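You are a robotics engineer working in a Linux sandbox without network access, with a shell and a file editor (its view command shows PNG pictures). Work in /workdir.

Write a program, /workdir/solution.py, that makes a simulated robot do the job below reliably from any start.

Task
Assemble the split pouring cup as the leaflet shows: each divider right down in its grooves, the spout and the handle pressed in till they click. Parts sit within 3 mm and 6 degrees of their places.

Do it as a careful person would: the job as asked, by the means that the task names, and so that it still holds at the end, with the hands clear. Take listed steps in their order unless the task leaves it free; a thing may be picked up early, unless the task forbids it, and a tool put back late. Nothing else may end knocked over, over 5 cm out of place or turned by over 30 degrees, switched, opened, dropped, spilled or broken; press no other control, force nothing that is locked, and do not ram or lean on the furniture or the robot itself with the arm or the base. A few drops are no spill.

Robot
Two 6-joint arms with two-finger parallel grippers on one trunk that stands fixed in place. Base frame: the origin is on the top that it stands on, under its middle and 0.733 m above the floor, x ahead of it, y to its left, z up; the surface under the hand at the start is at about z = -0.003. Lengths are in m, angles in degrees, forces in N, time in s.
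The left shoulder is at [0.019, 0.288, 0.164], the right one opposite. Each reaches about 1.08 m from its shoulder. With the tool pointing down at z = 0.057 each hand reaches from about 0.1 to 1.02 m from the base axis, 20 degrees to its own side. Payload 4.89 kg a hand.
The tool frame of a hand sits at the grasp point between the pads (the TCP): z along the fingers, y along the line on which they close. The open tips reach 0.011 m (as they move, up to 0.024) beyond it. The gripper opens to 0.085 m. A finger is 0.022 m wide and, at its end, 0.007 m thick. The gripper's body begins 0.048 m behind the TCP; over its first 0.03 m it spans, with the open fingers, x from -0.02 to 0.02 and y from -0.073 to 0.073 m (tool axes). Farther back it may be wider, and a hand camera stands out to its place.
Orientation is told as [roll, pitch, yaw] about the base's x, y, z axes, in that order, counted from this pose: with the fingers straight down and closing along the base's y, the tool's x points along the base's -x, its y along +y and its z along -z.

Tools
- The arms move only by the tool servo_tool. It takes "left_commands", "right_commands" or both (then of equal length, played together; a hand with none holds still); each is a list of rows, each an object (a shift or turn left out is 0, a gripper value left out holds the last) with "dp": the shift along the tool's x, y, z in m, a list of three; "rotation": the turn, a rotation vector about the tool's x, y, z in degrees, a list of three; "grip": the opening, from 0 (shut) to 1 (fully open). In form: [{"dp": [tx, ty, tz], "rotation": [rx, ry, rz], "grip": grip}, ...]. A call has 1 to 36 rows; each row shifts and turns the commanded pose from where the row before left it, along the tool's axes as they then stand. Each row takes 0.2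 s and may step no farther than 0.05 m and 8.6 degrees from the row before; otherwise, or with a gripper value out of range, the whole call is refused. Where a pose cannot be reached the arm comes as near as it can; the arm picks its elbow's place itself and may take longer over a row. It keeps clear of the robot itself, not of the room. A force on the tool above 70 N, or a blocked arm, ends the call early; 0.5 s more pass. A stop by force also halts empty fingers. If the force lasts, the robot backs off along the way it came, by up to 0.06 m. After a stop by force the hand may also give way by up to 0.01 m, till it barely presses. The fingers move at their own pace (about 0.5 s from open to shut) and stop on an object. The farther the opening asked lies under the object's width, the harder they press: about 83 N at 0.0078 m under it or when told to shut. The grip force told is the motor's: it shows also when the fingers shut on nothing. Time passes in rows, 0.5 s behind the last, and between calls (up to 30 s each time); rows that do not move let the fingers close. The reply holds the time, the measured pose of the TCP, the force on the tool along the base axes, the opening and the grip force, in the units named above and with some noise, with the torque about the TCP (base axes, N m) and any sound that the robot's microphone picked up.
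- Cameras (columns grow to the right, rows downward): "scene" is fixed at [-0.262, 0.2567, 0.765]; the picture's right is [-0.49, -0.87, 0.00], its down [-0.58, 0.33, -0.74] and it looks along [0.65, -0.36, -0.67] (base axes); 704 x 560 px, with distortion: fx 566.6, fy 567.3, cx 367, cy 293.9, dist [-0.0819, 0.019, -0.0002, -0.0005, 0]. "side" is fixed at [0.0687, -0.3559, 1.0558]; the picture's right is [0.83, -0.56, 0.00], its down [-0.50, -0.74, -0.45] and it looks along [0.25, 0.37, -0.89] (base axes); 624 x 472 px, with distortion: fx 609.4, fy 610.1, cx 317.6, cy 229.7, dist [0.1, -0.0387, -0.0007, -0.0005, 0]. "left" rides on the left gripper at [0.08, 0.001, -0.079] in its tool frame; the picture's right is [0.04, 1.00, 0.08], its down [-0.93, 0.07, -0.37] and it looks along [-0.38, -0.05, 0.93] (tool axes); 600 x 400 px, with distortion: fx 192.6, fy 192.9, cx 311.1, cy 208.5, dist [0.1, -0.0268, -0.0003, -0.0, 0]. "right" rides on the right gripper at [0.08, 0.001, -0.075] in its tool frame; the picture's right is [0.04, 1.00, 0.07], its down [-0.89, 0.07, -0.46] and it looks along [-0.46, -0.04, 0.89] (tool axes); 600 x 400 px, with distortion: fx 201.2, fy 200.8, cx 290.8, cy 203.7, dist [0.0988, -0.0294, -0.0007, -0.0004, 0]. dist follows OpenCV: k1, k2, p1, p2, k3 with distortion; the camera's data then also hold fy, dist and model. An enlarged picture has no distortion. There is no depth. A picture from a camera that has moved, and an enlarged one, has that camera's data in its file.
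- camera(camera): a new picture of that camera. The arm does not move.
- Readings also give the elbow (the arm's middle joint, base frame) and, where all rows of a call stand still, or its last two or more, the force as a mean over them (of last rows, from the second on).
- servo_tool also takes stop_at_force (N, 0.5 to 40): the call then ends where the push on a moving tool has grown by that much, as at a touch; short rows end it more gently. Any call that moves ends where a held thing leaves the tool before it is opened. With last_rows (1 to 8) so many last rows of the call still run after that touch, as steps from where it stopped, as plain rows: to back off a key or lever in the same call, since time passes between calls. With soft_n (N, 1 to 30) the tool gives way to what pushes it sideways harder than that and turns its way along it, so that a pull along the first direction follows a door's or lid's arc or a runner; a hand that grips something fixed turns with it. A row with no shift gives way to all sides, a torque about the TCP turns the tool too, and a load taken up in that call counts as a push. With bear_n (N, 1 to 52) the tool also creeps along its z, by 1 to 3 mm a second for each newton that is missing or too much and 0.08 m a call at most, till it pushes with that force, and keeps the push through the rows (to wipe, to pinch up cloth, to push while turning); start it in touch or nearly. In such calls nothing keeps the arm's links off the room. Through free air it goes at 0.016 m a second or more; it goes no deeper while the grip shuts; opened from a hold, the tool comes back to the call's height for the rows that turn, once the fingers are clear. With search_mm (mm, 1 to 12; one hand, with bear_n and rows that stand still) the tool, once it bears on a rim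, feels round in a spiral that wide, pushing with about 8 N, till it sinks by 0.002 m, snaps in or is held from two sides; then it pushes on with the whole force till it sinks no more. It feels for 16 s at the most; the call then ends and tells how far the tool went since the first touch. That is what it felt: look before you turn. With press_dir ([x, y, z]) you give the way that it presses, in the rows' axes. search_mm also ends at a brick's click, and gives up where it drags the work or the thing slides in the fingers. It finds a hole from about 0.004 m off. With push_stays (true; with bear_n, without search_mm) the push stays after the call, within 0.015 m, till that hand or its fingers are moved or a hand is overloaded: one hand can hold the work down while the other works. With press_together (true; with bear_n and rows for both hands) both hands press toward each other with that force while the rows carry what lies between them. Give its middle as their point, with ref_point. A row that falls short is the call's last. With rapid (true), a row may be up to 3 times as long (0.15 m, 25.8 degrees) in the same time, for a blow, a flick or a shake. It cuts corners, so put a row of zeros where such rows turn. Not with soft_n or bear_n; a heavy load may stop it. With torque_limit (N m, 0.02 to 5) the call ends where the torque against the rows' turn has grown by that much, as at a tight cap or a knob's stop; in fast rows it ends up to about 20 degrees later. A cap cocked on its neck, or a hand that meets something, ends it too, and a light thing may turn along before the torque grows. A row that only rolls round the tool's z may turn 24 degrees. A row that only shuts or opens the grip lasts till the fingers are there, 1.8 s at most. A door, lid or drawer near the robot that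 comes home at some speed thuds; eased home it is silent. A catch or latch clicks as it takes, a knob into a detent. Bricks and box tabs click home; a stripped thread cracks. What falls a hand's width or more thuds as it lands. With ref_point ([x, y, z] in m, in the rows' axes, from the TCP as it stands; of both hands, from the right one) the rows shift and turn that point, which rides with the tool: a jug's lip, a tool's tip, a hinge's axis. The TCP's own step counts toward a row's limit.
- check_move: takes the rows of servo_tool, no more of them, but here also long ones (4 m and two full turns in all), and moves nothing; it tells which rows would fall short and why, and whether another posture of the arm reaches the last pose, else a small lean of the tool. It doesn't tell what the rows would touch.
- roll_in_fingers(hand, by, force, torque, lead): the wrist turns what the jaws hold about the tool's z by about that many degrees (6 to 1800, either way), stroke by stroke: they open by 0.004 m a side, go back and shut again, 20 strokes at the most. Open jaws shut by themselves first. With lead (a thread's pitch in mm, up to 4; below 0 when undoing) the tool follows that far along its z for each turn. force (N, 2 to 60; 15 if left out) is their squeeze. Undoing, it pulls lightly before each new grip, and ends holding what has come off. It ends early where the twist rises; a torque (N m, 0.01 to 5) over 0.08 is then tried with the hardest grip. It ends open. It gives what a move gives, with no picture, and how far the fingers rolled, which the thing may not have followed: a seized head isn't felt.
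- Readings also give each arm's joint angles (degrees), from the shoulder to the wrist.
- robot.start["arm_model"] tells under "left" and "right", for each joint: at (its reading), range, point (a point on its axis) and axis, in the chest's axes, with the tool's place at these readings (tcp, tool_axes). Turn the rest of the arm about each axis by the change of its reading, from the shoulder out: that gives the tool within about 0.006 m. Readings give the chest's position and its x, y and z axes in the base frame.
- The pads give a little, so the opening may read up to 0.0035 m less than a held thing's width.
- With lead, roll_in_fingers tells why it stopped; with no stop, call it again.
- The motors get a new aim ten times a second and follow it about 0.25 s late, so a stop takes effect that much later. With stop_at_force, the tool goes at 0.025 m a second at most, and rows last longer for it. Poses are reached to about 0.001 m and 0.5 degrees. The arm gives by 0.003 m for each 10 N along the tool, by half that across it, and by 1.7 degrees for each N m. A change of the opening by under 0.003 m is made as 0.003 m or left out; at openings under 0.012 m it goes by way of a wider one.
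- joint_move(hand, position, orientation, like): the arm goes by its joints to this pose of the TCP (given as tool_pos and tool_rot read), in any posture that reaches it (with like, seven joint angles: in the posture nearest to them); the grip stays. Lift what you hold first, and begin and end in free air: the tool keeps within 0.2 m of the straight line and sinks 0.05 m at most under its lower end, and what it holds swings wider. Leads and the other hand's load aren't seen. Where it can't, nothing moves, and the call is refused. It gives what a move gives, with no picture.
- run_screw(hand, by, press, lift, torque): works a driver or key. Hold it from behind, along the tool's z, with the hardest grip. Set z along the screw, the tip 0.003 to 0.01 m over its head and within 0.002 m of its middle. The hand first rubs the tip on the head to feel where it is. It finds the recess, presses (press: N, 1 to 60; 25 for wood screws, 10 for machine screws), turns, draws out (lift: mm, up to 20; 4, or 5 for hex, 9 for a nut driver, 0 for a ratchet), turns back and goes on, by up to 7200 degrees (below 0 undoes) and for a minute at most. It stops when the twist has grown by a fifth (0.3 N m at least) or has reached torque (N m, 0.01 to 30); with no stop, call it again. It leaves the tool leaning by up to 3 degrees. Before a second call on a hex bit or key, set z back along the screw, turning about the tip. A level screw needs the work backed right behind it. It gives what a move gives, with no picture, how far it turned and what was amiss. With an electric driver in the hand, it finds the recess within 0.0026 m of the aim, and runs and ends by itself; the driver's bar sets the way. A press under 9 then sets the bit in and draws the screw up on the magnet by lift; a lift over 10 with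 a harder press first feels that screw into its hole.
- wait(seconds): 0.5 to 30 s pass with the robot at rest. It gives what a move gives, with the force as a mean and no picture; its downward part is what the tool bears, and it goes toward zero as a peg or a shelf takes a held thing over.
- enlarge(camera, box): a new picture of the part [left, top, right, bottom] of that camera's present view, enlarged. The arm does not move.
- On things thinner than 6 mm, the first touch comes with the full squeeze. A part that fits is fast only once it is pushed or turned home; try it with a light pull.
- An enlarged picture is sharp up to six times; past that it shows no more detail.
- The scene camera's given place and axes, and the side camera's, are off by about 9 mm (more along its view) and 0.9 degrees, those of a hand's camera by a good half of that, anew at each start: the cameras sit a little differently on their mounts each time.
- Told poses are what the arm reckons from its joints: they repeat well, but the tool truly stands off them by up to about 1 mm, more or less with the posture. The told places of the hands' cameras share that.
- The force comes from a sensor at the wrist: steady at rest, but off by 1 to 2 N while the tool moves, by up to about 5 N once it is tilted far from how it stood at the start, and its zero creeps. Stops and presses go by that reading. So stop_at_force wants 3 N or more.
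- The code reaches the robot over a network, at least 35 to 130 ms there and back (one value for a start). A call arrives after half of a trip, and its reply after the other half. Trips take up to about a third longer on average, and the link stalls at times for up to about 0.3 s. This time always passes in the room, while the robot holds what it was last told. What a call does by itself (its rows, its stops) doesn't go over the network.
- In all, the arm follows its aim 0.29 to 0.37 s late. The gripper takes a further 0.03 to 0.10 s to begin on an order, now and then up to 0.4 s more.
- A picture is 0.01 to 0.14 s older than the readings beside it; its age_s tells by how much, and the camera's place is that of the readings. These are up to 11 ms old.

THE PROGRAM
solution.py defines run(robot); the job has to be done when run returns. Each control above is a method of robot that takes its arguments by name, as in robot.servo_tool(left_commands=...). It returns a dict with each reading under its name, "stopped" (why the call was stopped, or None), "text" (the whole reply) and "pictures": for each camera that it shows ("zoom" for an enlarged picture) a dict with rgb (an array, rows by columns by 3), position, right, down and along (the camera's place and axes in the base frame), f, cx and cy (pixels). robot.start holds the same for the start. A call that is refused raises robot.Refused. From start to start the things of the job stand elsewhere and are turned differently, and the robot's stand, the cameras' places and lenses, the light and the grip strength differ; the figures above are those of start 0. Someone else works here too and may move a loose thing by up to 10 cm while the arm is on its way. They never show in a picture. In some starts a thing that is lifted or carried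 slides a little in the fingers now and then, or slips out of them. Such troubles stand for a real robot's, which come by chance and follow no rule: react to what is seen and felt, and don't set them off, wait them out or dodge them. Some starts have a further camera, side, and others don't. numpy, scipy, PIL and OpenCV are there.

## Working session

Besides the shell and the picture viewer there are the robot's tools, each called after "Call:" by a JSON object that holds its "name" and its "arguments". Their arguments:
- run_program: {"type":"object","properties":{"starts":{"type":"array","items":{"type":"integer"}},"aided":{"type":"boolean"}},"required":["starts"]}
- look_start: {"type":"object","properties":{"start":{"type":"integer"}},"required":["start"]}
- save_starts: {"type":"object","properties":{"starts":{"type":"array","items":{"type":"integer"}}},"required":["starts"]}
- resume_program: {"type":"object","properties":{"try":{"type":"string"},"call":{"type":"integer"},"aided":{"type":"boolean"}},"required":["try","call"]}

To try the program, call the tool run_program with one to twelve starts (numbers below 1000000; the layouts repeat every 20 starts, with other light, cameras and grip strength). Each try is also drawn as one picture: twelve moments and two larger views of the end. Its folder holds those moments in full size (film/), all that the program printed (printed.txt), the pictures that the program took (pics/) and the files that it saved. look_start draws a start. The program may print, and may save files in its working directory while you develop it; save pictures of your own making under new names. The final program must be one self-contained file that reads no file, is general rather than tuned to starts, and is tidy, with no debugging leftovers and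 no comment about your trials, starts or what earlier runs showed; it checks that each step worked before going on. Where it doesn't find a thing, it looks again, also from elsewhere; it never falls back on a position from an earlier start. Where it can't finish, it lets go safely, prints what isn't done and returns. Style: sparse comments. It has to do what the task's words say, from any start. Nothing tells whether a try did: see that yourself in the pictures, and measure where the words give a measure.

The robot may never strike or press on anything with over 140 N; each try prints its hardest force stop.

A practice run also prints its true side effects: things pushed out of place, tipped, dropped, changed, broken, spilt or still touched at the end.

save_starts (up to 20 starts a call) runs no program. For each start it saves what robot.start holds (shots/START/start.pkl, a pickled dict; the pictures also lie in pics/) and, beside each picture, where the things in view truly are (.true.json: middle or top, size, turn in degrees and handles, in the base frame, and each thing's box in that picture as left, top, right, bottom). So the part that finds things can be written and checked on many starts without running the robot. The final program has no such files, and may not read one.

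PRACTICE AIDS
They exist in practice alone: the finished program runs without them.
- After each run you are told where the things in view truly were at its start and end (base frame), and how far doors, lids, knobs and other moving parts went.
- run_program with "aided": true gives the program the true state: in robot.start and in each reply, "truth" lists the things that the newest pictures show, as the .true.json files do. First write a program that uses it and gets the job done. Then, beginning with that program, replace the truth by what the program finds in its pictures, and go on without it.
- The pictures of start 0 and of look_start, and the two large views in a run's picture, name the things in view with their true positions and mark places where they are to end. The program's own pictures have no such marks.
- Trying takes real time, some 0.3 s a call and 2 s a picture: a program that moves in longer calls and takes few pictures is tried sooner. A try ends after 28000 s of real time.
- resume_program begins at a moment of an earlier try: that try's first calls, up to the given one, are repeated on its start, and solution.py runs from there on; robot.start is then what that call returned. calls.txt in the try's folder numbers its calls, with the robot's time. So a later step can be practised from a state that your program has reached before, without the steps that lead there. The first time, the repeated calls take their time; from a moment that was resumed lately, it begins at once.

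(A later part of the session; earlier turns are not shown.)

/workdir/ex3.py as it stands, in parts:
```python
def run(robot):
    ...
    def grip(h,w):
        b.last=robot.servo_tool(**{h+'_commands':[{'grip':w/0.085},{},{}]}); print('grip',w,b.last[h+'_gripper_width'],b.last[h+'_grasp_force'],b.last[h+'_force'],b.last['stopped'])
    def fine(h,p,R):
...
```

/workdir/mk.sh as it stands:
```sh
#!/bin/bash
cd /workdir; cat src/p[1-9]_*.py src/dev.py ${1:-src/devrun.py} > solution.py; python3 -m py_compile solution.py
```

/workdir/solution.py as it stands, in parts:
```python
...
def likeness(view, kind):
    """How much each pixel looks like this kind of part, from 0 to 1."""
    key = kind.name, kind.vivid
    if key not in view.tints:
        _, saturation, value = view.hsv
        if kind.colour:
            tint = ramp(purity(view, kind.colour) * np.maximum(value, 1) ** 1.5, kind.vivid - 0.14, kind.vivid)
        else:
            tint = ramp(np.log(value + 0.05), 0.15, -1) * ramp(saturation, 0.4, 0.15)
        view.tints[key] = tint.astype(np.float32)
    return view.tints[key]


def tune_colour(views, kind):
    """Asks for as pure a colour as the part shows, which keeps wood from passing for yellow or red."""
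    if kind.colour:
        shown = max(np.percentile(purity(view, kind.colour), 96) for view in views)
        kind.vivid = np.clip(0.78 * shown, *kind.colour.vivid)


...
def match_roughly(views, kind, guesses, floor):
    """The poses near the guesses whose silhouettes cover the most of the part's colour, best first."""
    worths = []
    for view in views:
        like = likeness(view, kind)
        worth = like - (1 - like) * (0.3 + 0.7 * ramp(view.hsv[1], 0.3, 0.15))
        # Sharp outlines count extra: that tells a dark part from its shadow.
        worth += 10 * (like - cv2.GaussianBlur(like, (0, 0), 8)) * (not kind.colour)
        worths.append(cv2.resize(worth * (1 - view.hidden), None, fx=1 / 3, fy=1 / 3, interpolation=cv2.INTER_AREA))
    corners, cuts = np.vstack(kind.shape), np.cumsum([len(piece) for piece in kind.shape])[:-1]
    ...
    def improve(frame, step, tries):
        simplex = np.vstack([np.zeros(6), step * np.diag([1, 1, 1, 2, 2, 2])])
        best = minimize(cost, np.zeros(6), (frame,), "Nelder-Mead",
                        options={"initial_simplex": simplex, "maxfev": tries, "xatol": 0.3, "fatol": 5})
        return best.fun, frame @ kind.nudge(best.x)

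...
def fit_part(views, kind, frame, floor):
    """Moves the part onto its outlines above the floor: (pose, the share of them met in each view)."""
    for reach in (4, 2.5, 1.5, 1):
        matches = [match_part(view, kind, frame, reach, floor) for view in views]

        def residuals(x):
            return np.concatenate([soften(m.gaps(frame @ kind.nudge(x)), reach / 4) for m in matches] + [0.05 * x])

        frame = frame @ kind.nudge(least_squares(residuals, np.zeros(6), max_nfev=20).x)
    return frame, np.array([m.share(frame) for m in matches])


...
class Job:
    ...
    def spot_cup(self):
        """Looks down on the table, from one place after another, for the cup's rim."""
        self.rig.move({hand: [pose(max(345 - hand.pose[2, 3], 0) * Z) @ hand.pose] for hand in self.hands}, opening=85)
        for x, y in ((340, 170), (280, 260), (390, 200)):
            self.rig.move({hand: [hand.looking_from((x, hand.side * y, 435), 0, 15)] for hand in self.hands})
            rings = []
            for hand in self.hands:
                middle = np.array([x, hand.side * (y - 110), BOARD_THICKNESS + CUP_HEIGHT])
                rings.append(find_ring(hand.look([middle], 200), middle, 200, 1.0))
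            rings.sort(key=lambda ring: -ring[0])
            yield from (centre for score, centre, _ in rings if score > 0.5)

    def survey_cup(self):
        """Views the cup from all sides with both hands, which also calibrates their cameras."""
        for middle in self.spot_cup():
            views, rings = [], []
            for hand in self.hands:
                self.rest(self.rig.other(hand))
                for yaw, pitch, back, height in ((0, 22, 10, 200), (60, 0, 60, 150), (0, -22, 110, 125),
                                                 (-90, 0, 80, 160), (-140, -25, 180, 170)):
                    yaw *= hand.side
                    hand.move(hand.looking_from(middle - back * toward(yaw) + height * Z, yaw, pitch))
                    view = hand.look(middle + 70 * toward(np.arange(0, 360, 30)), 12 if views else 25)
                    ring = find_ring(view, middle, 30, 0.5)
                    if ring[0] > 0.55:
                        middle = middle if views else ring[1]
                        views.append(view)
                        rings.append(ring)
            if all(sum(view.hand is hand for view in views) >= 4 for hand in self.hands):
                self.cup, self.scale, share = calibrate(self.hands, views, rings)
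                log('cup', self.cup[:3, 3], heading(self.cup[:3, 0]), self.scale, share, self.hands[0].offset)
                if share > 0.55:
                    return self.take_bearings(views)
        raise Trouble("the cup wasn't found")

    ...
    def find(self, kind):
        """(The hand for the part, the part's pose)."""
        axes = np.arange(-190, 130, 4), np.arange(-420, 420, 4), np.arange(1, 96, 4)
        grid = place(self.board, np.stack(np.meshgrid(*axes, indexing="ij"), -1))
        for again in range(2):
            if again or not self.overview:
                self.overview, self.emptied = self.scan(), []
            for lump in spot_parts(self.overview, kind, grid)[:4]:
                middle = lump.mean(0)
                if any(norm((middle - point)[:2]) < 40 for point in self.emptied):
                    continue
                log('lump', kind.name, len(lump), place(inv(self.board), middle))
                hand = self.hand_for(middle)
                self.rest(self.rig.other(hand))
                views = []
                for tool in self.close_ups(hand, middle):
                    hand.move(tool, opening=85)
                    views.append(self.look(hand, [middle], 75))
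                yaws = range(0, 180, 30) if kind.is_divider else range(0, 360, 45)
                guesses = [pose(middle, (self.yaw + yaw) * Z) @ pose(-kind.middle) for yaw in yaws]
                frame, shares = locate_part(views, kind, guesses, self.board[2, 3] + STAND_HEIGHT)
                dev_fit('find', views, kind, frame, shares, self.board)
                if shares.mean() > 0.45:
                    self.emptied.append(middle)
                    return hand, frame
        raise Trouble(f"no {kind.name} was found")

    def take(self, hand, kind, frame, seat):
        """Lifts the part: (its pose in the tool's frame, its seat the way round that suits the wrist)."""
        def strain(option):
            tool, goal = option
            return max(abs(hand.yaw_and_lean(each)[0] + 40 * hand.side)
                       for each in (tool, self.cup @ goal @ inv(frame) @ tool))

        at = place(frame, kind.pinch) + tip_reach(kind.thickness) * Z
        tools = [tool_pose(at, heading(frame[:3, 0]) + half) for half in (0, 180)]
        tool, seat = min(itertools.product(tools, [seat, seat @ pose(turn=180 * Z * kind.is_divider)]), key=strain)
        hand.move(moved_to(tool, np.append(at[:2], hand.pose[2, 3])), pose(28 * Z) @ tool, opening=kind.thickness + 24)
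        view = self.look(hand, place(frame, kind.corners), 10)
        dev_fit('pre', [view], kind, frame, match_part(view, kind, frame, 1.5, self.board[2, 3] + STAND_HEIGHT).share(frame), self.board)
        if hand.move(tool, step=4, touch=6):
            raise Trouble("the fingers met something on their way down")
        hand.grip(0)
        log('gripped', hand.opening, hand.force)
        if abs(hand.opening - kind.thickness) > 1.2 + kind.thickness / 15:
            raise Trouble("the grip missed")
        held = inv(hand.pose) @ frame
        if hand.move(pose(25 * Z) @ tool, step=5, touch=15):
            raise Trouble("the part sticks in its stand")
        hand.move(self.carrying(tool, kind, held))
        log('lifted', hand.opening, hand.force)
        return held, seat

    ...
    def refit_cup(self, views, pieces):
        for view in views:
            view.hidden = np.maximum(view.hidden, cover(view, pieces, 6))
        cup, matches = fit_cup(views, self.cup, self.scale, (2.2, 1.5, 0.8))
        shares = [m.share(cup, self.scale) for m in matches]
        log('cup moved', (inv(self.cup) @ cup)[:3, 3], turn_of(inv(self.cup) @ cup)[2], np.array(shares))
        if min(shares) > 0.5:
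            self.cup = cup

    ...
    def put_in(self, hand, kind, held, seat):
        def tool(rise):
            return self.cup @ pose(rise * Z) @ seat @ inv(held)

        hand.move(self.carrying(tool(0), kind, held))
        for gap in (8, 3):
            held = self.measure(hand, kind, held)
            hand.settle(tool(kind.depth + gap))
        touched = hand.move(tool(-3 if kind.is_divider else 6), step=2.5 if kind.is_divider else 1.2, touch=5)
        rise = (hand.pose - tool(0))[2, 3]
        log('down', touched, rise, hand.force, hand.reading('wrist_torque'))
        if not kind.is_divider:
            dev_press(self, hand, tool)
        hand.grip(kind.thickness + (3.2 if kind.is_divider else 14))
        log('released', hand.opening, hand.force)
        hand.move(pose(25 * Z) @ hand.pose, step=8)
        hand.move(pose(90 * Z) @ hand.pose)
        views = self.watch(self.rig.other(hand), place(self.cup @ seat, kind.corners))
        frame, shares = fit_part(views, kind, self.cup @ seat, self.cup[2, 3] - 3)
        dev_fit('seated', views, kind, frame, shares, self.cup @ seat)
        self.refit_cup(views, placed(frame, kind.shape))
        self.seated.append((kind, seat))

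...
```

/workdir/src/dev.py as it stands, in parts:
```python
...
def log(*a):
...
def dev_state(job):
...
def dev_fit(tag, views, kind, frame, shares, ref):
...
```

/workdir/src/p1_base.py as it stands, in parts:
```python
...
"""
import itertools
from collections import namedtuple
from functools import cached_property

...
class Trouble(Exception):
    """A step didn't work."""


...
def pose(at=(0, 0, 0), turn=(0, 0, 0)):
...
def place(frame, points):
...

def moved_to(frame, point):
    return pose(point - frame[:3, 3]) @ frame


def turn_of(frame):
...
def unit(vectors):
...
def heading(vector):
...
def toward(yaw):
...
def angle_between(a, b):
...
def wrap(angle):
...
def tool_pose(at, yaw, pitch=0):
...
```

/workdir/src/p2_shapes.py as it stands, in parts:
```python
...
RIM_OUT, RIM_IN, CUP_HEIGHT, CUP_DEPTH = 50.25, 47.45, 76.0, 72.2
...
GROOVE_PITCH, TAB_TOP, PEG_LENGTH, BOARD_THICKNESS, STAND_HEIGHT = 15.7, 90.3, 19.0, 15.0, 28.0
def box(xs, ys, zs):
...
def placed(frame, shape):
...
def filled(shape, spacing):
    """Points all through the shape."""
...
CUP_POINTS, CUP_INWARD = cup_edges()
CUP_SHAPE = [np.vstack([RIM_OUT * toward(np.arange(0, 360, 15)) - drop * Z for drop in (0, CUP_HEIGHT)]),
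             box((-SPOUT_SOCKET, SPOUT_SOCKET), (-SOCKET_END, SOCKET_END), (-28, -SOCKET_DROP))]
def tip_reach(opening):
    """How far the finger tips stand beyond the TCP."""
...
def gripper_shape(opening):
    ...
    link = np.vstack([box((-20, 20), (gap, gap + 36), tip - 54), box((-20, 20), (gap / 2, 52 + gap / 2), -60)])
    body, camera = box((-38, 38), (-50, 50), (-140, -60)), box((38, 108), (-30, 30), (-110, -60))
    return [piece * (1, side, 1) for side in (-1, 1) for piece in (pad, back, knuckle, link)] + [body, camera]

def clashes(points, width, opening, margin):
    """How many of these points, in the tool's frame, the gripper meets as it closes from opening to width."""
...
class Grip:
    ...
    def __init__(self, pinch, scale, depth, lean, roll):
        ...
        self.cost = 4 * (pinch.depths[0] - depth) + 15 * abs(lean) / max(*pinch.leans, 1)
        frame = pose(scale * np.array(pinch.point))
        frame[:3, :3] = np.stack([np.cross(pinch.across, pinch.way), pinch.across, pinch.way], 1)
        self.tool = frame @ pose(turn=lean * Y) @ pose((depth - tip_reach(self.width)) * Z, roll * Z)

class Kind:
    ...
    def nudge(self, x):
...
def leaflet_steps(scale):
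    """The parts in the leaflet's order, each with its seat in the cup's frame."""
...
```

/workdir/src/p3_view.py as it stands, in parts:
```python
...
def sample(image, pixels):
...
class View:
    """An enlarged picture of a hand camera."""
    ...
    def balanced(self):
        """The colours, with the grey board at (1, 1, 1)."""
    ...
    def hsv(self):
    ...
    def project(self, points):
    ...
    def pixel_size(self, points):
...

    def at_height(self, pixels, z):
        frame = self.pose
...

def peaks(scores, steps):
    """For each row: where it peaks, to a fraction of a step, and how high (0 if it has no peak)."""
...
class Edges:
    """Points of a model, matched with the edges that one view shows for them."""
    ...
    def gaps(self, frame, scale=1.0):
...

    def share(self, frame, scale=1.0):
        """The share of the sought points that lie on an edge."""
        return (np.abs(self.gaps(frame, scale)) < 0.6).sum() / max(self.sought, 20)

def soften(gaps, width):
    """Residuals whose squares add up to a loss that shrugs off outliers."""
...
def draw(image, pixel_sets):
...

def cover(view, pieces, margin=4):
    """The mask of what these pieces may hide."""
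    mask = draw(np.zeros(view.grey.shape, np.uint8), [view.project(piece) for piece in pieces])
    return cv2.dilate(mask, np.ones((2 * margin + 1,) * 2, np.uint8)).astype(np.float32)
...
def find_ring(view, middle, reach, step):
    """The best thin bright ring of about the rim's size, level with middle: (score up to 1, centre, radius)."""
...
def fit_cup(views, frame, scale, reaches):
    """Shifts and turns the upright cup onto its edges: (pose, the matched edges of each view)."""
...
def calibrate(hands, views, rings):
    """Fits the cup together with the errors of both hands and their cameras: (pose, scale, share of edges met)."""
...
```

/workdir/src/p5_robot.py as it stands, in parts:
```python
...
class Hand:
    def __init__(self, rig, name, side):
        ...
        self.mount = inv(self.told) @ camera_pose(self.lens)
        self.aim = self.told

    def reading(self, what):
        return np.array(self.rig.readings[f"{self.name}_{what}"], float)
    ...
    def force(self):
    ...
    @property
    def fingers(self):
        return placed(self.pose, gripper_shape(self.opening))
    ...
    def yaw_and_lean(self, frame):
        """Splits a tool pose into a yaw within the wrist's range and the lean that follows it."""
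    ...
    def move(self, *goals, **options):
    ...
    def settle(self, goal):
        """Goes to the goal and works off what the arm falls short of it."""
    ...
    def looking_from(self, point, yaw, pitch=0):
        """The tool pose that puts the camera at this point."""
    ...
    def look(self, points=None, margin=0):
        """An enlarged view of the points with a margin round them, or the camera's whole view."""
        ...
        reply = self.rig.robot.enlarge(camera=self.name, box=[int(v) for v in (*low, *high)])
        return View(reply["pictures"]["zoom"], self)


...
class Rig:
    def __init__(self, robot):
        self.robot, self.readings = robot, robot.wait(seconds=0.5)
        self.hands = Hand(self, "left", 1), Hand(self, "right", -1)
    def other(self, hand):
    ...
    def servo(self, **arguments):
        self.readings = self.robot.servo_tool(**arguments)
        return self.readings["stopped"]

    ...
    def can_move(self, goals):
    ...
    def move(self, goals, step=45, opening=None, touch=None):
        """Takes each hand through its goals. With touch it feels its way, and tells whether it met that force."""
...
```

```bash
cd /workdir && cat > src/p4_parts.py <<'E'
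# ---------------------------------------------------------------- seeing the parts

def ramp(values, zero, one):
    return np.clip((values - zero) / (one - zero), 0, 1)


def purity(view, colour):
    hue, _, value = view.hsv
    strong, weak = (view.balanced[..., "rgb".index(channel)] for channel in colour.channels)
    off = np.abs(wrap(hue - np.mean(colour.hues))) - np.ptp(colour.hues) / 2
    return ramp(off, 3, -3) * (strong - weak) / (value + 0.02)


def likeness(view, kind):
    """How much each pixel looks like this kind of part, from 0 to 1."""
    key = kind.name, kind.vivid
    if key not in view.tints:
        _, saturation, value = view.hsv
        if kind.colour:
            tint = ramp(purity(view, kind.colour) * np.maximum(value, 1) ** 1.5, kind.vivid - 0.14, kind.vivid)
        else:
            tint = ramp(np.log(value + 0.05), 0.15, -1) * ramp(saturation, 0.4, 0.15)
        view.tints[key] = tint.astype(np.float32)
    return view.tints[key]


def tune_colour(views, kind):
    """Asks for as pure a colour as the part shows, which keeps wood from passing for yellow or red."""
    if kind.colour:
        shown = max(np.percentile(purity(view, kind.colour), 96) for view in views)
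        kind.vivid = np.clip(0.78 * shown, *kind.colour.vivid)


def things_in(view):
    _, saturation, value = view.hsv
    return ((saturation > 0.2) | (value < 0.5)).astype(np.uint8)


def votes(views, ballots, points):
    """For each point, the sum over the views of what their ballot images hold at it."""
    return sum(np.nan_to_num(sample(ballot * (1 - view.hidden), view.project(points)))
               for view, ballot in zip(views, ballots))


def spot_parts(views, kind, grid):
    """The lumps of grid points that look like this kind from several sides: (weight, middle, top) of each."""
    ballots = []
    for view in views:
        like = likeness(view, kind)
        labels = cv2.connectedComponents(cv2.dilate((like > 0.4).astype(np.uint8), None))[1]
        room = np.isin(labels, np.concatenate([labels[0], labels[-1], labels[:, 0], labels[:, -1]]))
        bare = cv2.dilate(things_in(view), None, iterations=3) == 0
        ballots.append(cv2.dilate(like * ~room, None) - bare)
    tally = votes(views, ballots, grid)
    labels = label(tally > 1.6)[0]
    points, weights, labels = grid[labels > 0], tally[labels > 0], labels[labels > 0]
    lumps = [labels == number for number in np.flatnonzero(np.bincount(labels) > 25)]
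    return [(weights[i].sum(), np.average(points[i], 0, weights[i] ** 2), points[i, 2].max()) for i in lumps]


def spot_obstacles(views, pieces, points):
    """Those of the points at which something other than these pieces stands."""
    ballots = [(4.0 * things_in(view) - 3) * (1 - cover(view, pieces, 2)) for view in views]
    return points[votes(views, ballots, points) > 2.5]


def match_roughly(views, kind, guesses, floor):
    """The poses near the guesses whose silhouettes cover the most of the part's colour, best first."""
    worths = []
    for view in views:
        like = likeness(view, kind)
        worth = like - (1 - like) * (0.3 + 0.7 * ramp(view.hsv[1], 0.3, 0.15))
        if not kind.colour:  # a sharp outline tells a dark part from its shadow
            worth += 10 * (like - cv2.GaussianBlur(like, (0, 0), 8))
        worths.append(cv2.resize(worth * (1 - view.hidden), None, fx=1 / 3, fy=1 / 3, interpolation=cv2.INTER_AREA))
    cuts = np.cumsum([len(piece) for piece in kind.shape])[:-1]

    def cost(x, frame):
        points, total = place(frame @ kind.nudge(x), kind.corners), 0
        points[:, 2] = np.maximum(points[:, 2], floor)
        for view, worth in zip(views, worths):
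            mask = draw(np.zeros(worth.shape, np.uint8), np.split((view.project(points) - 1) / 3, cuts))
            total -= worth[mask > 0].sum()
        return total

    def improve(frame, step, tries):
        simplex = np.vstack([np.zeros(6), step * np.diag([1, 1, 1, 2, 2, 2])])
        best = minimize(cost, np.zeros(6), (frame,), "Nelder-Mead",
                        options={"initial_simplex": simplex, "maxfev": tries, "xatol": 0.3, "fatol": 5})
        return best.fun, frame @ kind.nudge(best.x)

    for step, tries, keep in ((8, 100, 8), (-5, 250, 5), (3, 200, 4)):
        guesses = [frame for _, frame in cheapest(improve(frame, step, tries) for frame in guesses)[:keep]]
    return guesses


def match_part(view, kind, frame, reach, floor):
    points, ways = [], []
    for piece in kind.shape:
        hull = piece[cv2.convexHull(view.project(place(frame, piece)).astype(np.float32), returnPoints=False)[:, 0]]
        for a, b in zip(hull, np.roll(hull, -1, 0)):
            count = int(norm(b - a) / 1.5)
            points += [a + (b - a) * (i + 0.5) / count for i in range(count)]
            ways += [unit(b - a)] * count
    points = np.array(points)
    pixels = view.project(place(frame, points))
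    normals = unit((view.project(place(frame, points + 0.1 * np.array(ways))) - pixels)[:, ::-1] * (1, -1))
    seen = sample(cover(view, placed(frame, kind.shape), 0), pixels + 2.5 * normals) < 0.5
    seen &= (sample(view.hidden, pixels) == 0) & (place(frame, points)[:, 2] > floor)
    points, pixels, normals = points[seen], pixels[seen], normals[seen]
    reach = np.clip(reach / view.pixel_size(place(frame, kind.middle)), 1.5, 60)
    steps = np.arange(-reach - 3.5, reach + 3.51, 0.5)
    line = pixels[:, None] + steps[:, None] * normals[:, None]
    colours, like = view.colours(line), sample(likeness(view, kind), line)
    change = norm(colours[:, 7:-5] - colours[:, 5:-7], axis=-1)
    offsets, strength = peaks(change * ramp(like[:, :-12] - like[:, 12:], 0, 0.3), steps[6:-6])
    return Edges(view, points, pixels + offsets[:, None] * normals, normals, strength > 1.5)


def fit_part(views, kind, frame, floor):
    """Moves the part onto its outlines above the floor: (pose, the share of them met in each view)."""
    for reach in (4, 2.5, 1.5, 1):
        matches = [match_part(view, kind, frame, reach, floor) for view in views]

        def residuals(x):
            return np.concatenate([soften(m.gaps(frame @ kind.nudge(x)), reach / 4) for m in matches] + [0.05 * x])

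        frame = frame @ kind.nudge(least_squares(residuals, np.zeros(6), max_nfev=20).x)
    return frame, np.array([m.share(frame) for m in matches])


def locate_part(views, kind, guesses, floor=-np.inf):
    starts = match_roughly(views, kind, guesses, floor) + guesses[:1]
    return max((fit_part(views, kind, frame, floor) for frame in starts), key=lambda fit: fit[1].mean())


def standing_guesses(kind, middle):
    yaws = range(0, 180, 20) if kind.is_divider else range(0, 360, 45)
    return [pose(middle, yaw * Z) @ pose(-kind.middle) for yaw in yaws]


def lying_guesses(kind, middle):
    falls = (90 * X, 45 * X, 135 * X) if kind.is_divider else (90 * X, -90 * X, 180 * X, 90 * Y, -90 * Y, 0 * Y)
    turns = [pose(turn=fall) for fall in falls]
    if kind.is_divider:
        turns += [pose(turn=lean * X) @ pose(turn=90 * Y) for lean in (-45, 45)]
    return [pose(middle, yaw * Z) @ turn @ pose(-kind.middle) for turn in turns for yaw in range(0, 360, 36)]


E
cat > src/p6_job.py <<'E'
# ---------------------------------------------------------------- the bench
# The board's frame lies on the board under the cup, with x toward the leaflet.

BOARD_FRONT, BOARD_BACK, BOARD_SIDE = -190, 135, 410
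ELBOW_ROOM = 80


class Bench:
    """What is known of the things on the board, and the ways to look at them."""

    def __init__(self, rig):
        self.rig, self.hands = rig, rig.hands
        self.cup, self.board, self.scale, self.yaw = None, None, 1.0, 0.0
        self.seated, self.overview, self.visited = [], [], []

    def rest(self, *hands):
        goals = {}
        for hand in hands:
            at = place(pose(hand.base, self.yaw * Z), (330, -150 * hand.side, 420))
            if norm(at - hand.pose[:3, 3]) > 10:
                goals[hand] = [tool_pose(at, self.yaw - 60 * hand.side)]
        if goals:
            self.rig.move(goals)

    def aloft(self, tool, load=np.zeros((0, 3))):
        """The tool pose at the height where it and its load (in the tool's frame) clear all that is on the board."""
        points = place(tool, np.vstack(gripper_shape(0) + gripper_shape(85) + [load]))
        return pose((self.cup[2, 3] + 40 - points[:, 2].min()) * Z) @ tool

    def effort(self, hand, *tools):
        """What speaks against these tool poses: the leaflet and wall behind, a wall beside, the wrist's range."""
        costs = []
        for tool in tools:
            x, _, z = place(inv(self.board) @ tool, np.vstack(gripper_shape(40))).T
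            elbow = hand.elbow(tool)
            if elbow is None or (x > BOARD_BACK + np.clip(0.6 * z, 10, 170)).any():
                return np.inf
            costs.append(10 * max(hand.side * elbow @ self.board[:3, 1] - ELBOW_ROOM, 0)
                         + 10 * (abs(hand.yaw_and_lean(tool)[0] + 40 * hand.side) / 100) ** 4
                         + norm((tool[:3, 3] - hand.base)[:2]) / 10)
        return max(costs)

    def spot_cup(self):
        """Looks down on the table, from one place after another, for the cup's rim."""
        self.rig.move({hand: [pose(max(345 - hand.pose[2, 3], 0) * Z) @ hand.pose] for hand in self.hands}, opening=85)
        for x, y in ((340, 170), (280, 260), (390, 200)):
            self.rig.move({hand: [hand.looking_from((x, hand.side * y, 435), 0, 15)] for hand in self.hands})
            rings = []
            for hand in self.hands:
                middle = np.array([x, hand.side * (y - 110), BOARD_THICKNESS + CUP_HEIGHT])
                rings.append(find_ring(hand.look([middle], 200), middle, 200, 1.0))
            yield from (centre for score, centre, _ in cheapest(rings)[::-1] if score > 0.5)

    def survey_cup(self):
        """Views the cup from all sides with both hands, which also calibrates their cameras."""
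        for middle in self.spot_cup():
            views, rings = [], []
            for hand in self.hands:
                self.rest(self.rig.other(hand))
                for yaw, pitch, back, height in ((0, 22, 10, 200), (60, 0, 60, 150), (0, -22, 110, 125),
                                                 (-90, 0, 80, 160), (-135, -15, 230, 200)):
                    yaw *= hand.side
                    hand.move(hand.looking_from(middle - back * toward(yaw) + height * Z, yaw, pitch))
                    view = hand.look(middle + 70 * toward(np.arange(0, 360, 30)), 12 if views else 25)
                    ring = find_ring(view, middle, 30, 0.5)
                    if ring[0] > 0.55:
                        middle = middle if views else ring[1]
                        views.append(view)
                        rings.append(ring)
            if all(sum(view.hand is hand for view in views) >= 4 for hand in self.hands):
                cup, self.scale, share = calibrate(self.hands, views, rings)
                log('cup', cup[:3, 3], heading(cup[:3, 0]), self.scale, share, len(views), self.hands[0].offset)
                if share > 0.55:
                    return self.take_bearings(cup, views)
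        raise Trouble("the cup wasn't found")

    def take_bearings(self, cup, views):
        self.cup, self.yaw = cup, wrap(2 * heading(cup[:3, 0])) / 2
        self.board = pose(cup[:3, 3] - self.scale * CUP_HEIGHT * Z, self.yaw * Z)
        ring = place(self.board, 100 * toward(np.arange(0, 360, 3)))
        for hand in self.hands:
            colours = [view.colours(view.project(ring)) for view in views if view.hand is hand]
            hand.white = np.nanmedian(np.vstack(colours), 0)
        dev_state(self)

    def cup_pieces(self):
        return [place(self.cup, self.scale * piece) for piece in CUP_SHAPE]

    def seated_pieces(self, only=None):
        return [place(self.cup @ seat, piece) for kind, seat in self.seated if only in (None, kind)
                for piece in kind.shape]

    def watch(self, watcher, points):
        """Two slanting views of the points and the cup."""
        yaws = [self.yaw - watcher.side * yaw for yaw in (112, 158)]
        yaws.sort(key=lambda yaw: abs(yaw - watcher.yaw_and_lean(watcher.pose)[0]))
        middle = np.maximum(points.mean(0), (-np.inf, -np.inf, self.cup[2, 3]))
        views = []
        for yaw in yaws:
            watcher.move(watcher.looking_from(middle - 240 * toward(yaw) + 195 * Z, yaw, -15), opening=85)
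            views.append(watcher.look(np.vstack([points, place(self.cup, CUP_POINTS)]), 12))
        return views

    def refit_cup(self, views, pieces):
        """Takes the cup's pose anew from these views, in which the pieces hide some of it."""
        pieces = [np.maximum(piece, (-np.inf, -np.inf, self.cup[2, 3] - 5)) for piece in pieces + self.seated_pieces()]
        views = [view.hiding(pieces) for view in views]
        cup, matches = fit_cup(views, self.cup, self.scale, (2.2, 1.5, 0.8))
        log('cup moved', (inv(self.cup) @ cup)[:3, 3], turn_of(inv(self.cup) @ cup)[2], np.array([m.share(cup, self.scale) for m in matches]))
        if min(m.share(cup, self.scale) for m in matches) < 0.5:
            raise CupMoved("the cup isn't where it was")
        self.cup = cup

    def scan(self):
        self.overview, self.visited = [], []
        for places in ((340, -70), (210, -210), (70, -340)):
            self.rig.move({hand: [hand.looking_from(place(self.board, (0, y, 385)), self.yaw, 18)]
                           for hand, y in zip(self.hands, places)}, opening=85)
            self.overview += [hand.look() for hand in self.hands]

    def sightings(self, kind):
        """(Middle, top) of what looks like a loose part of this kind, the likeliest first."""
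        axes = (np.arange(BOARD_FRONT - 60, BOARD_BACK, 4), np.arange(-BOARD_SIDE - 40, BOARD_SIDE + 40, 4),
                np.arange(-BOARD_THICKNESS, 130, 4))
        grid = place(self.board, np.stack(np.meshgrid(*axes, indexing="ij"), -1))
        known = self.seated_pieces(kind) if kind.colour else self.cup_pieces() + self.seated_pieces()
        ranked = []
        for weight, middle, top in spot_parts([view.hiding(known, 1) for view in self.overview], kind, grid):
            x, y, z = place(inv(self.board), middle)
            on_board = BOARD_FRONT < x < BOARD_BACK - 15 and abs(y) < BOARD_SIDE
            in_cup = np.hypot(x, y) < RIM_IN and z > CUP_HEIGHT / 2
            if all(norm((middle - point)[:2]) > 30 for point in self.visited):
                ranked.append((-weight * (20 if in_cup else 1 if on_board else 0.1), middle, top))
        log('lumps', kind.name, [(int(-w), *place(inv(self.board), m).round().astype(int)) for w, m, _ in cheapest(ranked)[:5]])
        return [sighting[1:] for sighting in cheapest(ranked)[:4]]

    def close_ups(self, middle, top):
        above = np.append(middle[:2], max(self.board[2, 3] + 235, top + 125))
        plans = []
        for hand, turn in itertools.product(self.hands, (0, 50, 130)):
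            yaw = self.yaw - hand.side * turn
            tools = [hand.looking_from(above - 65 * toward(yaw) + aside * toward(yaw + 90 * hand.side), yaw)
                     for aside in (-95, 85)]
            plans.append((self.effort(hand, *tools) + turn / 2, hand, tools))
        for effort, hand, tools in cheapest(plans):
            if effort < 400:
                self.rest(self.rig.other(hand))
                if self.rig.can_move({hand: tools}):
                    views = []
                    for tool in tools:
                        hand.move(tool, opening=85)
                        views.append(hand.look([middle], 80))
                    return views
        return []

    def examine(self, kind, middle, top):
        views = self.close_ups(middle, top)
        if not views:
            return None
        tune_colour(views, kind)
        views = [view.hiding(self.seated_pieces(kind), 1) for view in views]
        floor = self.board[2, 3] + STAND_HEIGHT
        frame, shares = locate_part(views, kind, standing_guesses(kind, middle), floor)
        dev_fit('find', views, kind, frame, shares, self.board)
        if shares.mean() < 0.65 or angle_between(frame[:3, 2], Z) > 8:
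            floor = -np.inf
            frame, shares = locate_part(views, kind, [frame] + lying_guesses(kind, middle))
            dev_fit('find', views, kind, frame, shares, self.board)
        return Find(frame, floor, views) if shares.mean() > 0.45 else None

    def find(self, kind):
        for again in range(2):
            if again or not self.overview:
                self.scan()
            on_cup = [(place(self.cup, 15 * Z), self.cup[2, 3] + 90)] if again else []
            for middle, top in self.sightings(kind) + on_cup:
                found = self.examine(kind, middle, top)
                if found:
                    self.visited.append(middle)
                    return found
        raise Lost(f"no {kind.name} was found")

    def obstacles(self, kind, found):
        x, y, _ = place(inv(self.board) @ found.frame, kind.middle)
        around = place(self.board, box(x + np.arange(-150, 150, 4), y + np.arange(-150, 150, 4), np.arange(8, 100, 4)))
        known = self.cup_pieces() + self.seated_pieces()
        views = [view.hiding(known) for view in self.overview + found.views]
        return np.vstack([spot_obstacles(views, placed(found.frame, kind.shape), around), filled(known, 4)])


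# ---------------------------------------------------------------- the job

class Job:
    def __init__(self, robot):
        self.rig = Rig(robot)
        self.bench = Bench(self.rig)
        self.missed = []

    def seatings(self, hand, kind, held, seat):
        """(Effort, seat) for each way round that the part may go in."""
        seats = [seat, seat @ pose(turn=180 * Z)] if kind.is_divider else [seat]
        return cheapest((self.bench.effort(hand, self.bench.cup @ way @ inv(held)), way) for way in seats)

    def meetings(self, giver, kind, held, width):
        """(Effort, the part's pose, the other hand's grip) for each way to hand the part over."""
        options = []
        for grip in kind.grips:
            giving, taking = inv(held)[:3, 2], grip.tool[:3, 2]
            angle = angle_between(giving, taking)
            fingers = place(inv(held @ grip.tool), gripper_points(round(width)))
            if not 60 < angle < 170 or clashes(fingers, grip.width, grip.opening, 2):
                continue
            up, left = -unit(giving + taking), giver.side * unit(taking - giving)
            upright = inv(from_axes(kind.middle, left, up))
            for yaw in (0, -30, 30):
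                frame = self.bench.board @ pose((50, 0, 240), yaw * Z) @ upright
                effort = (self.bench.effort(giver, frame @ inv(held))
                          + self.bench.effort(self.rig.other(giver), frame @ grip.tool @ pose(-70 * Z)))
                options.append((effort + grip.cost + (angle + abs(yaw)) / 4, frame, grip))
        return cheapest(options)

    def grasps(self, kind, found, seat):
        """(Cost, hand, grip, tool pose) for the ways to take the part as it lies."""
        bench, standing = self.bench, np.isfinite(found.floor)
        obstacles = np.zeros((0, 3)) if standing else bench.obstacles(kind, found)
        ground = min(bench.board[2, 3], place(found.frame, kind.corners)[:, 2].min())
        options = []
        for grip in kind.grips + ([] if standing else kind.spare_grips):
            tool, tips = found.frame @ grip.tool, tip_reach(grip.width) * Z
            slant = angle_between(tool[:3, 2], -Z)
            if slant < 4:
                tool = tool_pose(place(tool, tips) + tips, heading(-tool[:3, 0]))
            lowest = place(tool, np.vstack(gripper_shape(grip.width) + gripper_shape(grip.opening)))[:, 2].min()
            if slant < 65 and lowest > ground - (2 if slant < 4 else 0):
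                met = clashes(place(inv(tool), obstacles), grip.width, grip.opening, 1.5)
                tried = sum(np.abs((tool - old)[:3] * (10, 10, 20, 1)).max() < 5 for old in self.missed)
                options.append((grip.cost + slant + 20 * np.sqrt(met) + 80 * tried, grip, tool))
        plans = []
        for (cost, grip, tool), hand in itertools.product(cheapest(options)[:40], self.rig.hands):
            held = inv(grip.tool)
            sequels = (self.seatings(hand, kind, held, seat) if grip in kind.grips
                       else self.meetings(hand, kind, held, grip.width))
            if sequels:
                cost += sequels[0][0] + bench.effort(hand, tool, bench.aloft(tool, place(held, kind.corners)))
                plans.append((cost, hand, grip, tool))
        return [plan for plan in cheapest(plans) if plan[0] < 600]

    def close_on(self, hand, grip, tool, ground=-np.inf):
        """Moves in along the fingers and grips. Tips that have to go right down feel for the ground."""
        sink = tip_reach(grip.width) - tip_reach(hand.opening)
        hand.settle(tool @ pose(-18 * Z))
        if place(tool, tip_reach(grip.width) * Z)[2] < ground + 1.5:
            touched = hand.move(tool @ pose((sink + 5) * Z), step=1.2, touch=4)
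            beyond = (inv(tool) @ hand.pose)[2, 3] - sink
            log('ground', touched, beyond, sink)
            if not touched or beyond < -1.8:
                raise Trouble("the finger tips didn't get down beside the part")
            hand.move(tool @ pose(beyond * Z))
        elif hand.move(tool, step=3, touch=6) and (inv(tool) @ hand.pose)[2, 3] < -2.5:
            raise Trouble("the fingers met something on their way")
        hand.grip(0 if grip.width < 50 else grip.width - 4)
        log('gripped', hand.name, hand.opening, grip.width, hand.force, hand.reading('grasp_force'))
        if abs(hand.opening - grip.width) > 1.1 + grip.width / 25:
            raise Trouble("the grip missed")

    def pick_up(self, kind, seat):
        """Finds such a part and lifts it: (the hand, its grip)."""
        found = self.bench.find(kind)
        for cost, hand, grip, tool in self.grasps(kind, found, seat)[:12]:
            near, load = tool @ pose(-35 * Z), place(inv(tool) @ found.frame, kind.corners)
            way = [max(self.bench.aloft(near), near, key=height), near]
            self.bench.rest(self.rig.other(hand))
            log('plan', cost, hand.name, grip in kind.grips, grip.width, grip.cost, place(grip.tool, tip_reach(grip.width) * Z), grip.tool[:3, 2], hand.yaw_and_lean(tool))
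            if self.rig.can_move({hand: way + [tool, self.bench.aloft(tool, load)]}):
                break
        else:
            raise Lost(f"the {kind.name} can't be gripped where it lies")
        hand.move(*way, opening=grip.opening)
        view = hand.look(place(found.frame, kind.corners), 10)
        dev_fit('pre', [view], kind, found.frame, match_part(view, kind, found.frame, 3, found.floor).share(found.frame, within=2), self.bench.board)
        if match_part(view, kind, found.frame, 3, found.floor).share(found.frame, within=2) < 0.25:
            raise Trouble(f"the {kind.name} has moved")
        self.missed += [tool, tool @ pose(turn=180 * Z)]
        self.close_on(hand, grip, tool, place(found.frame, kind.corners)[:, 2].min() + 1)
        held = inv(hand.pose) @ found.frame
        if hand.move(pose(25 * Z) @ tool, step=5, touch=12):
            raise Trouble(f"the {kind.name} sticks")
        self.missed.clear()
        hand.holding = Hold(kind, held)
        self.lift(hand)
        return hand, grip

    def lift(self, hand):
        load = [place(hand.holding.held, hand.holding.kind.corners)] if hand.holding else []
        goal = self.bench.aloft(hand.pose, *load)
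        if height(goal) > height(hand.pose) + 2:
            hand.move(goal, step=25)

    def hand_over(self, giver):
        taker, (kind, held) = self.rig.other(giver), giver.holding
        for effort, frame, grip in self.meetings(giver, kind, held, giver.opening)[:12]:
            posts = [frame @ grip.tool @ pose((0, aside, -90)) for aside in (-55, 55)]
            log('meeting', effort, giver.yaw_and_lean(frame @ inv(held)), taker.yaw_and_lean(frame @ grip.tool))
            if effort < 500 and self.rig.can_move({giver: [frame @ inv(held)], taker: posts + [frame @ grip.tool]}):
                break
        else:
            raise Trouble("the hands can't meet")
        giver.move(frame @ inv(held), step=25)
        views = []
        for post in posts:
            taker.move(post, opening=85)
            views.append(taker.look(place(frame, kind.corners), 20))
        views.append(giver.look(place(frame, kind.corners), 15))
        frame, shares = locate_part(views, kind, [giver.pose @ held])
        dev_fit('meet', views, kind, frame, shares, giver.pose @ held)
        if shares.mean() < 0.35:
            raise Trouble(f"the {kind.name} isn't seen in the hand")
        taker.move(frame @ grip.tool @ pose(-45 * Z), step=20, opening=grip.opening)
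        self.close_on(taker, grip, frame @ grip.tool)
        taker.holding, giver.holding = Hold(kind, inv(taker.pose) @ frame), None
        giver.grip(giver.opening + 12)
        giver.move(giver.pose @ pose(-60 * Z), step=12)
        giver.move(pose(80 * (Z + giver.side * self.bench.board[:3, 1])) @ giver.pose)
        self.bench.rest(giver)
        return taker

    def measure_held(self, hand):
        """The other hand views the held part together with the cup, so that its own errors cancel."""
        kind, held = hand.holding
        for turns in ((0,), (0, -25, 25), (0, -50, -25, 25, 50)):
            views = self.bench.watch(self.rig.other(hand), place(hand.pose @ held, kind.corners))
            tips = hand.pose @ pose(18 * Z)
            guesses = [tips @ pose(turn=turn * Y) @ inv(tips) @ hand.pose @ held for turn in turns]
            frame, shares = locate_part(views, kind, guesses)
            dev_fit('held', views, kind, frame, shares, hand.pose @ held)
            log('   askew', min(angle_between(frame[:3, 1], s * hand.pose[:3, 1]) for s in (-1, 1)))
            if shares.min() > 0.45:
                hand.holding = Hold(kind, inv(hand.pose) @ frame)
                return self.bench.refit_cup(views, placed(frame, kind.shape))
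        raise Trouble(f"the {kind.name} isn't seen in the hand")

    def push_home(self, hand, kind):
        """Pushes down step by step till the part clicks or stands firm."""
        start, idle = hand.pose, hand.force[2]
        for depth in np.arange(2.5, kind.depth + 20, 2.5):
            if self.rig.clicked or hand.force[2] - idle > (10 if kind.is_divider else 50):
                break
            hand.move(pose(-depth * Z) @ start, touch=30)
            log('  push', depth, (start - hand.pose)[2, 3], hand.force)
        hand.move(hand.pose, touch=40)

    def put_in(self, hand, seat):
        bench, kind = self.bench, hand.holding.kind
        seat = self.seatings(hand, kind, hand.holding.held, seat)[0][1]

        def tool(rise):
            return bench.cup @ pose(rise * Z) @ seat @ inv(hand.holding.held)

        hand.move(bench.aloft(tool(0), place(hand.holding.held, kind.corners)))
        self.measure_held(hand)
        for _ in range(4):
            hand.move(tool(kind.depth + 24))
            hand.settle(tool(kind.depth + 9))
            self.measure_held(hand)
            hand.settle(tool(kind.depth + 4))
            hand.move(tool(-2), step=2.5 if kind.is_divider else 1.5, touch=5)
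            log('down', height(hand.pose) - height(tool(0)), hand.force)
            if height(hand.pose) < height(tool(kind.depth - 6)):
                break
            hand.move(pose(10 * Z) @ hand.pose, step=5)
        else:
            raise Trouble(f"the {kind.name} doesn't go in")
        self.push_home(hand, kind)
        hand.holding = None
        hand.grip(hand.opening + 3.5)
        log('released', hand.opening, hand.force)
        hand.move(pose(5 * Z) @ hand.pose, step=3)
        hand.move(pose(20 * Z) @ hand.pose, step=5, opening=hand.opening + 4)
        hand.move(pose(90 * Z) @ hand.pose)

    def press_from_above(self, hand, kind, seat, rise):
        tool = tool_pose(place(self.bench.cup @ seat, kind.crown) + (tip_reach(0) + rise) * Z, self.bench.yaw)
        hand.move(pose(60 * Z) @ tool, pose(10 * Z) @ tool, step=25, opening=0)
        hand.move(pose(-(rise + 2) * Z) @ tool, step=2, touch=5)
        self.push_home(hand, kind)
        hand.move(pose(100 * Z) @ hand.pose, step=25)

    def rise_in_seat(self, watcher, kind, seat):
        """How far above its end position the part stands in its seat; None if it isn't there."""
        bench = self.bench
        views = bench.watch(watcher, place(bench.cup @ seat, kind.corners))
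        bench.refit_cup(views, placed(bench.cup @ seat, kind.shape))
        goal = bench.cup @ seat
        floor = bench.cup[2, 3] - 3 if kind.colour else -np.inf
        frame, shares = locate_part(views, kind, [goal], floor)
        dev_fit('seated', views, kind, frame, shares, goal)
        offset = place(inv(goal) @ frame, kind.crown) - kind.crown
        log('   crown', offset)
        if shares.mean() > 0.35 and norm(offset[:2]) < 3 and angle_between(frame[:3, 0], goal[:3, 0]) < 8:
            return offset[2]
        return None

    def set_down(self, hand):
        """Lays what the hand holds on the free board in front of the cup."""
        bench, (kind, held) = self.bench, hand.holding
        bench.rest(self.rig.other(hand))
        load = place(held, kind.corners)
        tool = tool_pose((0, 0, 0), bench.yaw)
        tool = bench.aloft(pose(place(bench.board, -125 * X) - place(tool, load.mean(0))) @ tool, load)
        drop = place(tool, load)[:, 2].min() - bench.board[2, 3]
        hand.move(tool)
        hand.move(pose(-(drop + 8) * Z) @ tool, step=4, touch=4)
        hand.holding = None
        hand.grip(hand.opening + 20)
        self.lift(hand)

    def clear_hands(self):
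        """Leaves both hands empty and out of the way."""
        for hand in self.rig.hands:
            if not hand.holding or hand.opening < 1 or hand.reading("grasp_force") < 5:
                hand.holding = None
                hand.grip(hand.opening + 6)
                hand.move(hand.pose @ pose(-30 * Z), step=10)
        for hand in sorted(self.rig.hands, key=lambda hand: bool(hand.holding)):
            self.lift(hand)
            if hand.holding:
                self.set_down(hand)
            self.bench.rest(hand)

    def install(self, kind, seat):
        hand, pushed = None, False
        self.rig.clicked = False
        for _ in range(10):
            try:
                rise = self.rise_in_seat(self.rig.other(hand), kind, seat) if hand else None
                if rise is None:
                    hand, pushed, self.rig.clicked = None, False, False
                    hand, grip = self.pick_up(kind, seat)
                    if grip not in kind.grips:
                        hand = self.hand_over(hand)
                    dev_drop(self, hand)
                    self.put_in(hand, seat)
                elif rise > 2 or not (pushed or self.rig.clicked):
                    self.rig.clicked = False
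                    self.press_from_above(hand, kind, seat, rise)
                else:
                    return self.bench.seated.append((kind, seat))
                pushed = True
            except Trouble as trouble:
                print(f"{kind.name}: {trouble}")
                log('TROUBLE', trouble)
                self.clear_hands()
                self.bench.overview = []
                if isinstance(trouble, CupMoved):
                    self.bench.survey_cup()
        raise Lost(f"the {kind.name} didn't stay in its place")


def run(robot):
    job = Job(dev_robot(robot))
    try:
        job.bench.survey_cup()
        for kind, seat in dev_steps(leaflet_steps(job.bench.scale)):
            job.install(kind, seat)
        job.bench.rest(*job.rig.hands)
        print("The cup is assembled.")
    except (Trouble, Lost, robot.Refused) as trouble:
        print(f"Stopped: {trouble}.")


E
python3 - <<'E'
p='/workdir/src/p1_base.py'; s=open(p).read()
s=s.replace('''    """A step didn't work."""
''','''    """A step didn't work; it may be tried again."""


class CupMoved(Trouble):
    pass


class Lost(Exception):
    """The job can't go on."""


Find = namedtuple("Find", "frame floor views")
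Hold = namedtuple("Hold", "kind held")


def cheapest(options):
    return sorted(options, key=lambda option: option[0])
''').replace('''def moved_to(frame, point):
    return pose(point - frame[:3, 3]) @ frame
''','''def from_axes(at, y, z):
    result = pose(at)
    result[:3, :3] = np.stack([np.cross(y, z), y, z], 1)
    return result


def height(frame):
    return frame[2, 3]
''').replace("import cached_property","import cached_property, lru_cache").replace("import itertools\n","import copy\nimport itertools\n")
open(p,'w').write(s)
p='/workdir/src/p2_shapes.py'; s=open(p).read()
s=s.replace('''        frame = pose(scale * np.array(pinch.point))
        frame[:3, :3] = np.stack([np.cross(pinch.across, pinch.way), pinch.across, pinch.way], 1)
''','''        frame = from_axes(scale * np.array(pinch.point), pinch.across, pinch.way)
''').replace("box((-38, 38), (-50, 50), (-140, -60))","box((-38, 38), (-45, 45), (-290, -60))").replace('''def clashes(''','''@lru_cache
def gripper_points(opening):
    shape = gripper_shape(opening)
    return np.vstack([filled(shape[:-2], 6), filled(shape[-2:], 20)])


def clashes(''')
open(p,'w').write(s)
p='/workdir/src/p3_view.py'; s=open(p).read()
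s=s.replace('''    def share(self, frame, scale=1.0):''','''    def share(self, frame, scale=1.0, within=0.6):''').replace("(frame, scale)) < 0.6)","(frame, scale)) < within)")
a=s.index("    def at_height"); b=s.index("def peaks")
s=s[:a]+'''    def hiding(self, pieces, margin=5):
        """The same view, with what these pieces may cover marked as hidden."""
        view = copy.copy(self)
        view.hidden = np.maximum(self.hidden, cover(self, pieces, margin))
        return view


'''+s[b:]
s=s.replace('''def cover(view, pieces, margin=4):
    """The mask of what these pieces may hide."""
''','''def cover(view, pieces, margin):
''')
open(p,'w').write(s)
p='/workdir/src/p5_robot.py'; s=open(p).read()
s=s.replace('''    def fingers(self):''','''    def pieces(self):''').replace('''        return View(reply["pictures"]["zoom"], self)
''','''        view = View(reply["pictures"]["zoom"], self)
        pieces = self.pieces[:-2] + self.rig.other(self).pieces
        return view.hiding([piece for piece in pieces if place(inv(view.pose), piece)[:, 2].min() > 10], 6)
''').replace("        self.aim = self.told\n\n    def reading","        self.aim, self.holding = self.told, None\n\n    def reading")
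s=s.replace("self.robot, self.readings = robot, robot.wait(seconds=0.5)","self.robot, self.readings, self.clicked = robot, robot.wait(seconds=0.5), False")
s=s.replace('''        return self.readings["stopped"]''','''        self.clicked |= any(sound in str(self.readings.get("heard")) for sound in ("snap", "click"))
        return self.readings["stopped"]''')
open(p,'w').write(s)
p='/workdir/src/p6_job.py'; s=open(p).read()
s=s.replace("for yaw, pitch, back, height in","for yaw, pitch, back, rise in").replace("toward(yaw) + height * Z","toward(yaw) + rise * Z").replace("                                                 (-90, 0, 80","                                               (-90, 0, 80")
open(p,'w').write(s)
E
cat > src/devrun.py <<'E'
dev_robot = Recorder
def dev_steps(steps): return steps
def dev_drop(job, hand): pass
E
./mk.sh
```

```text
(no output)
```

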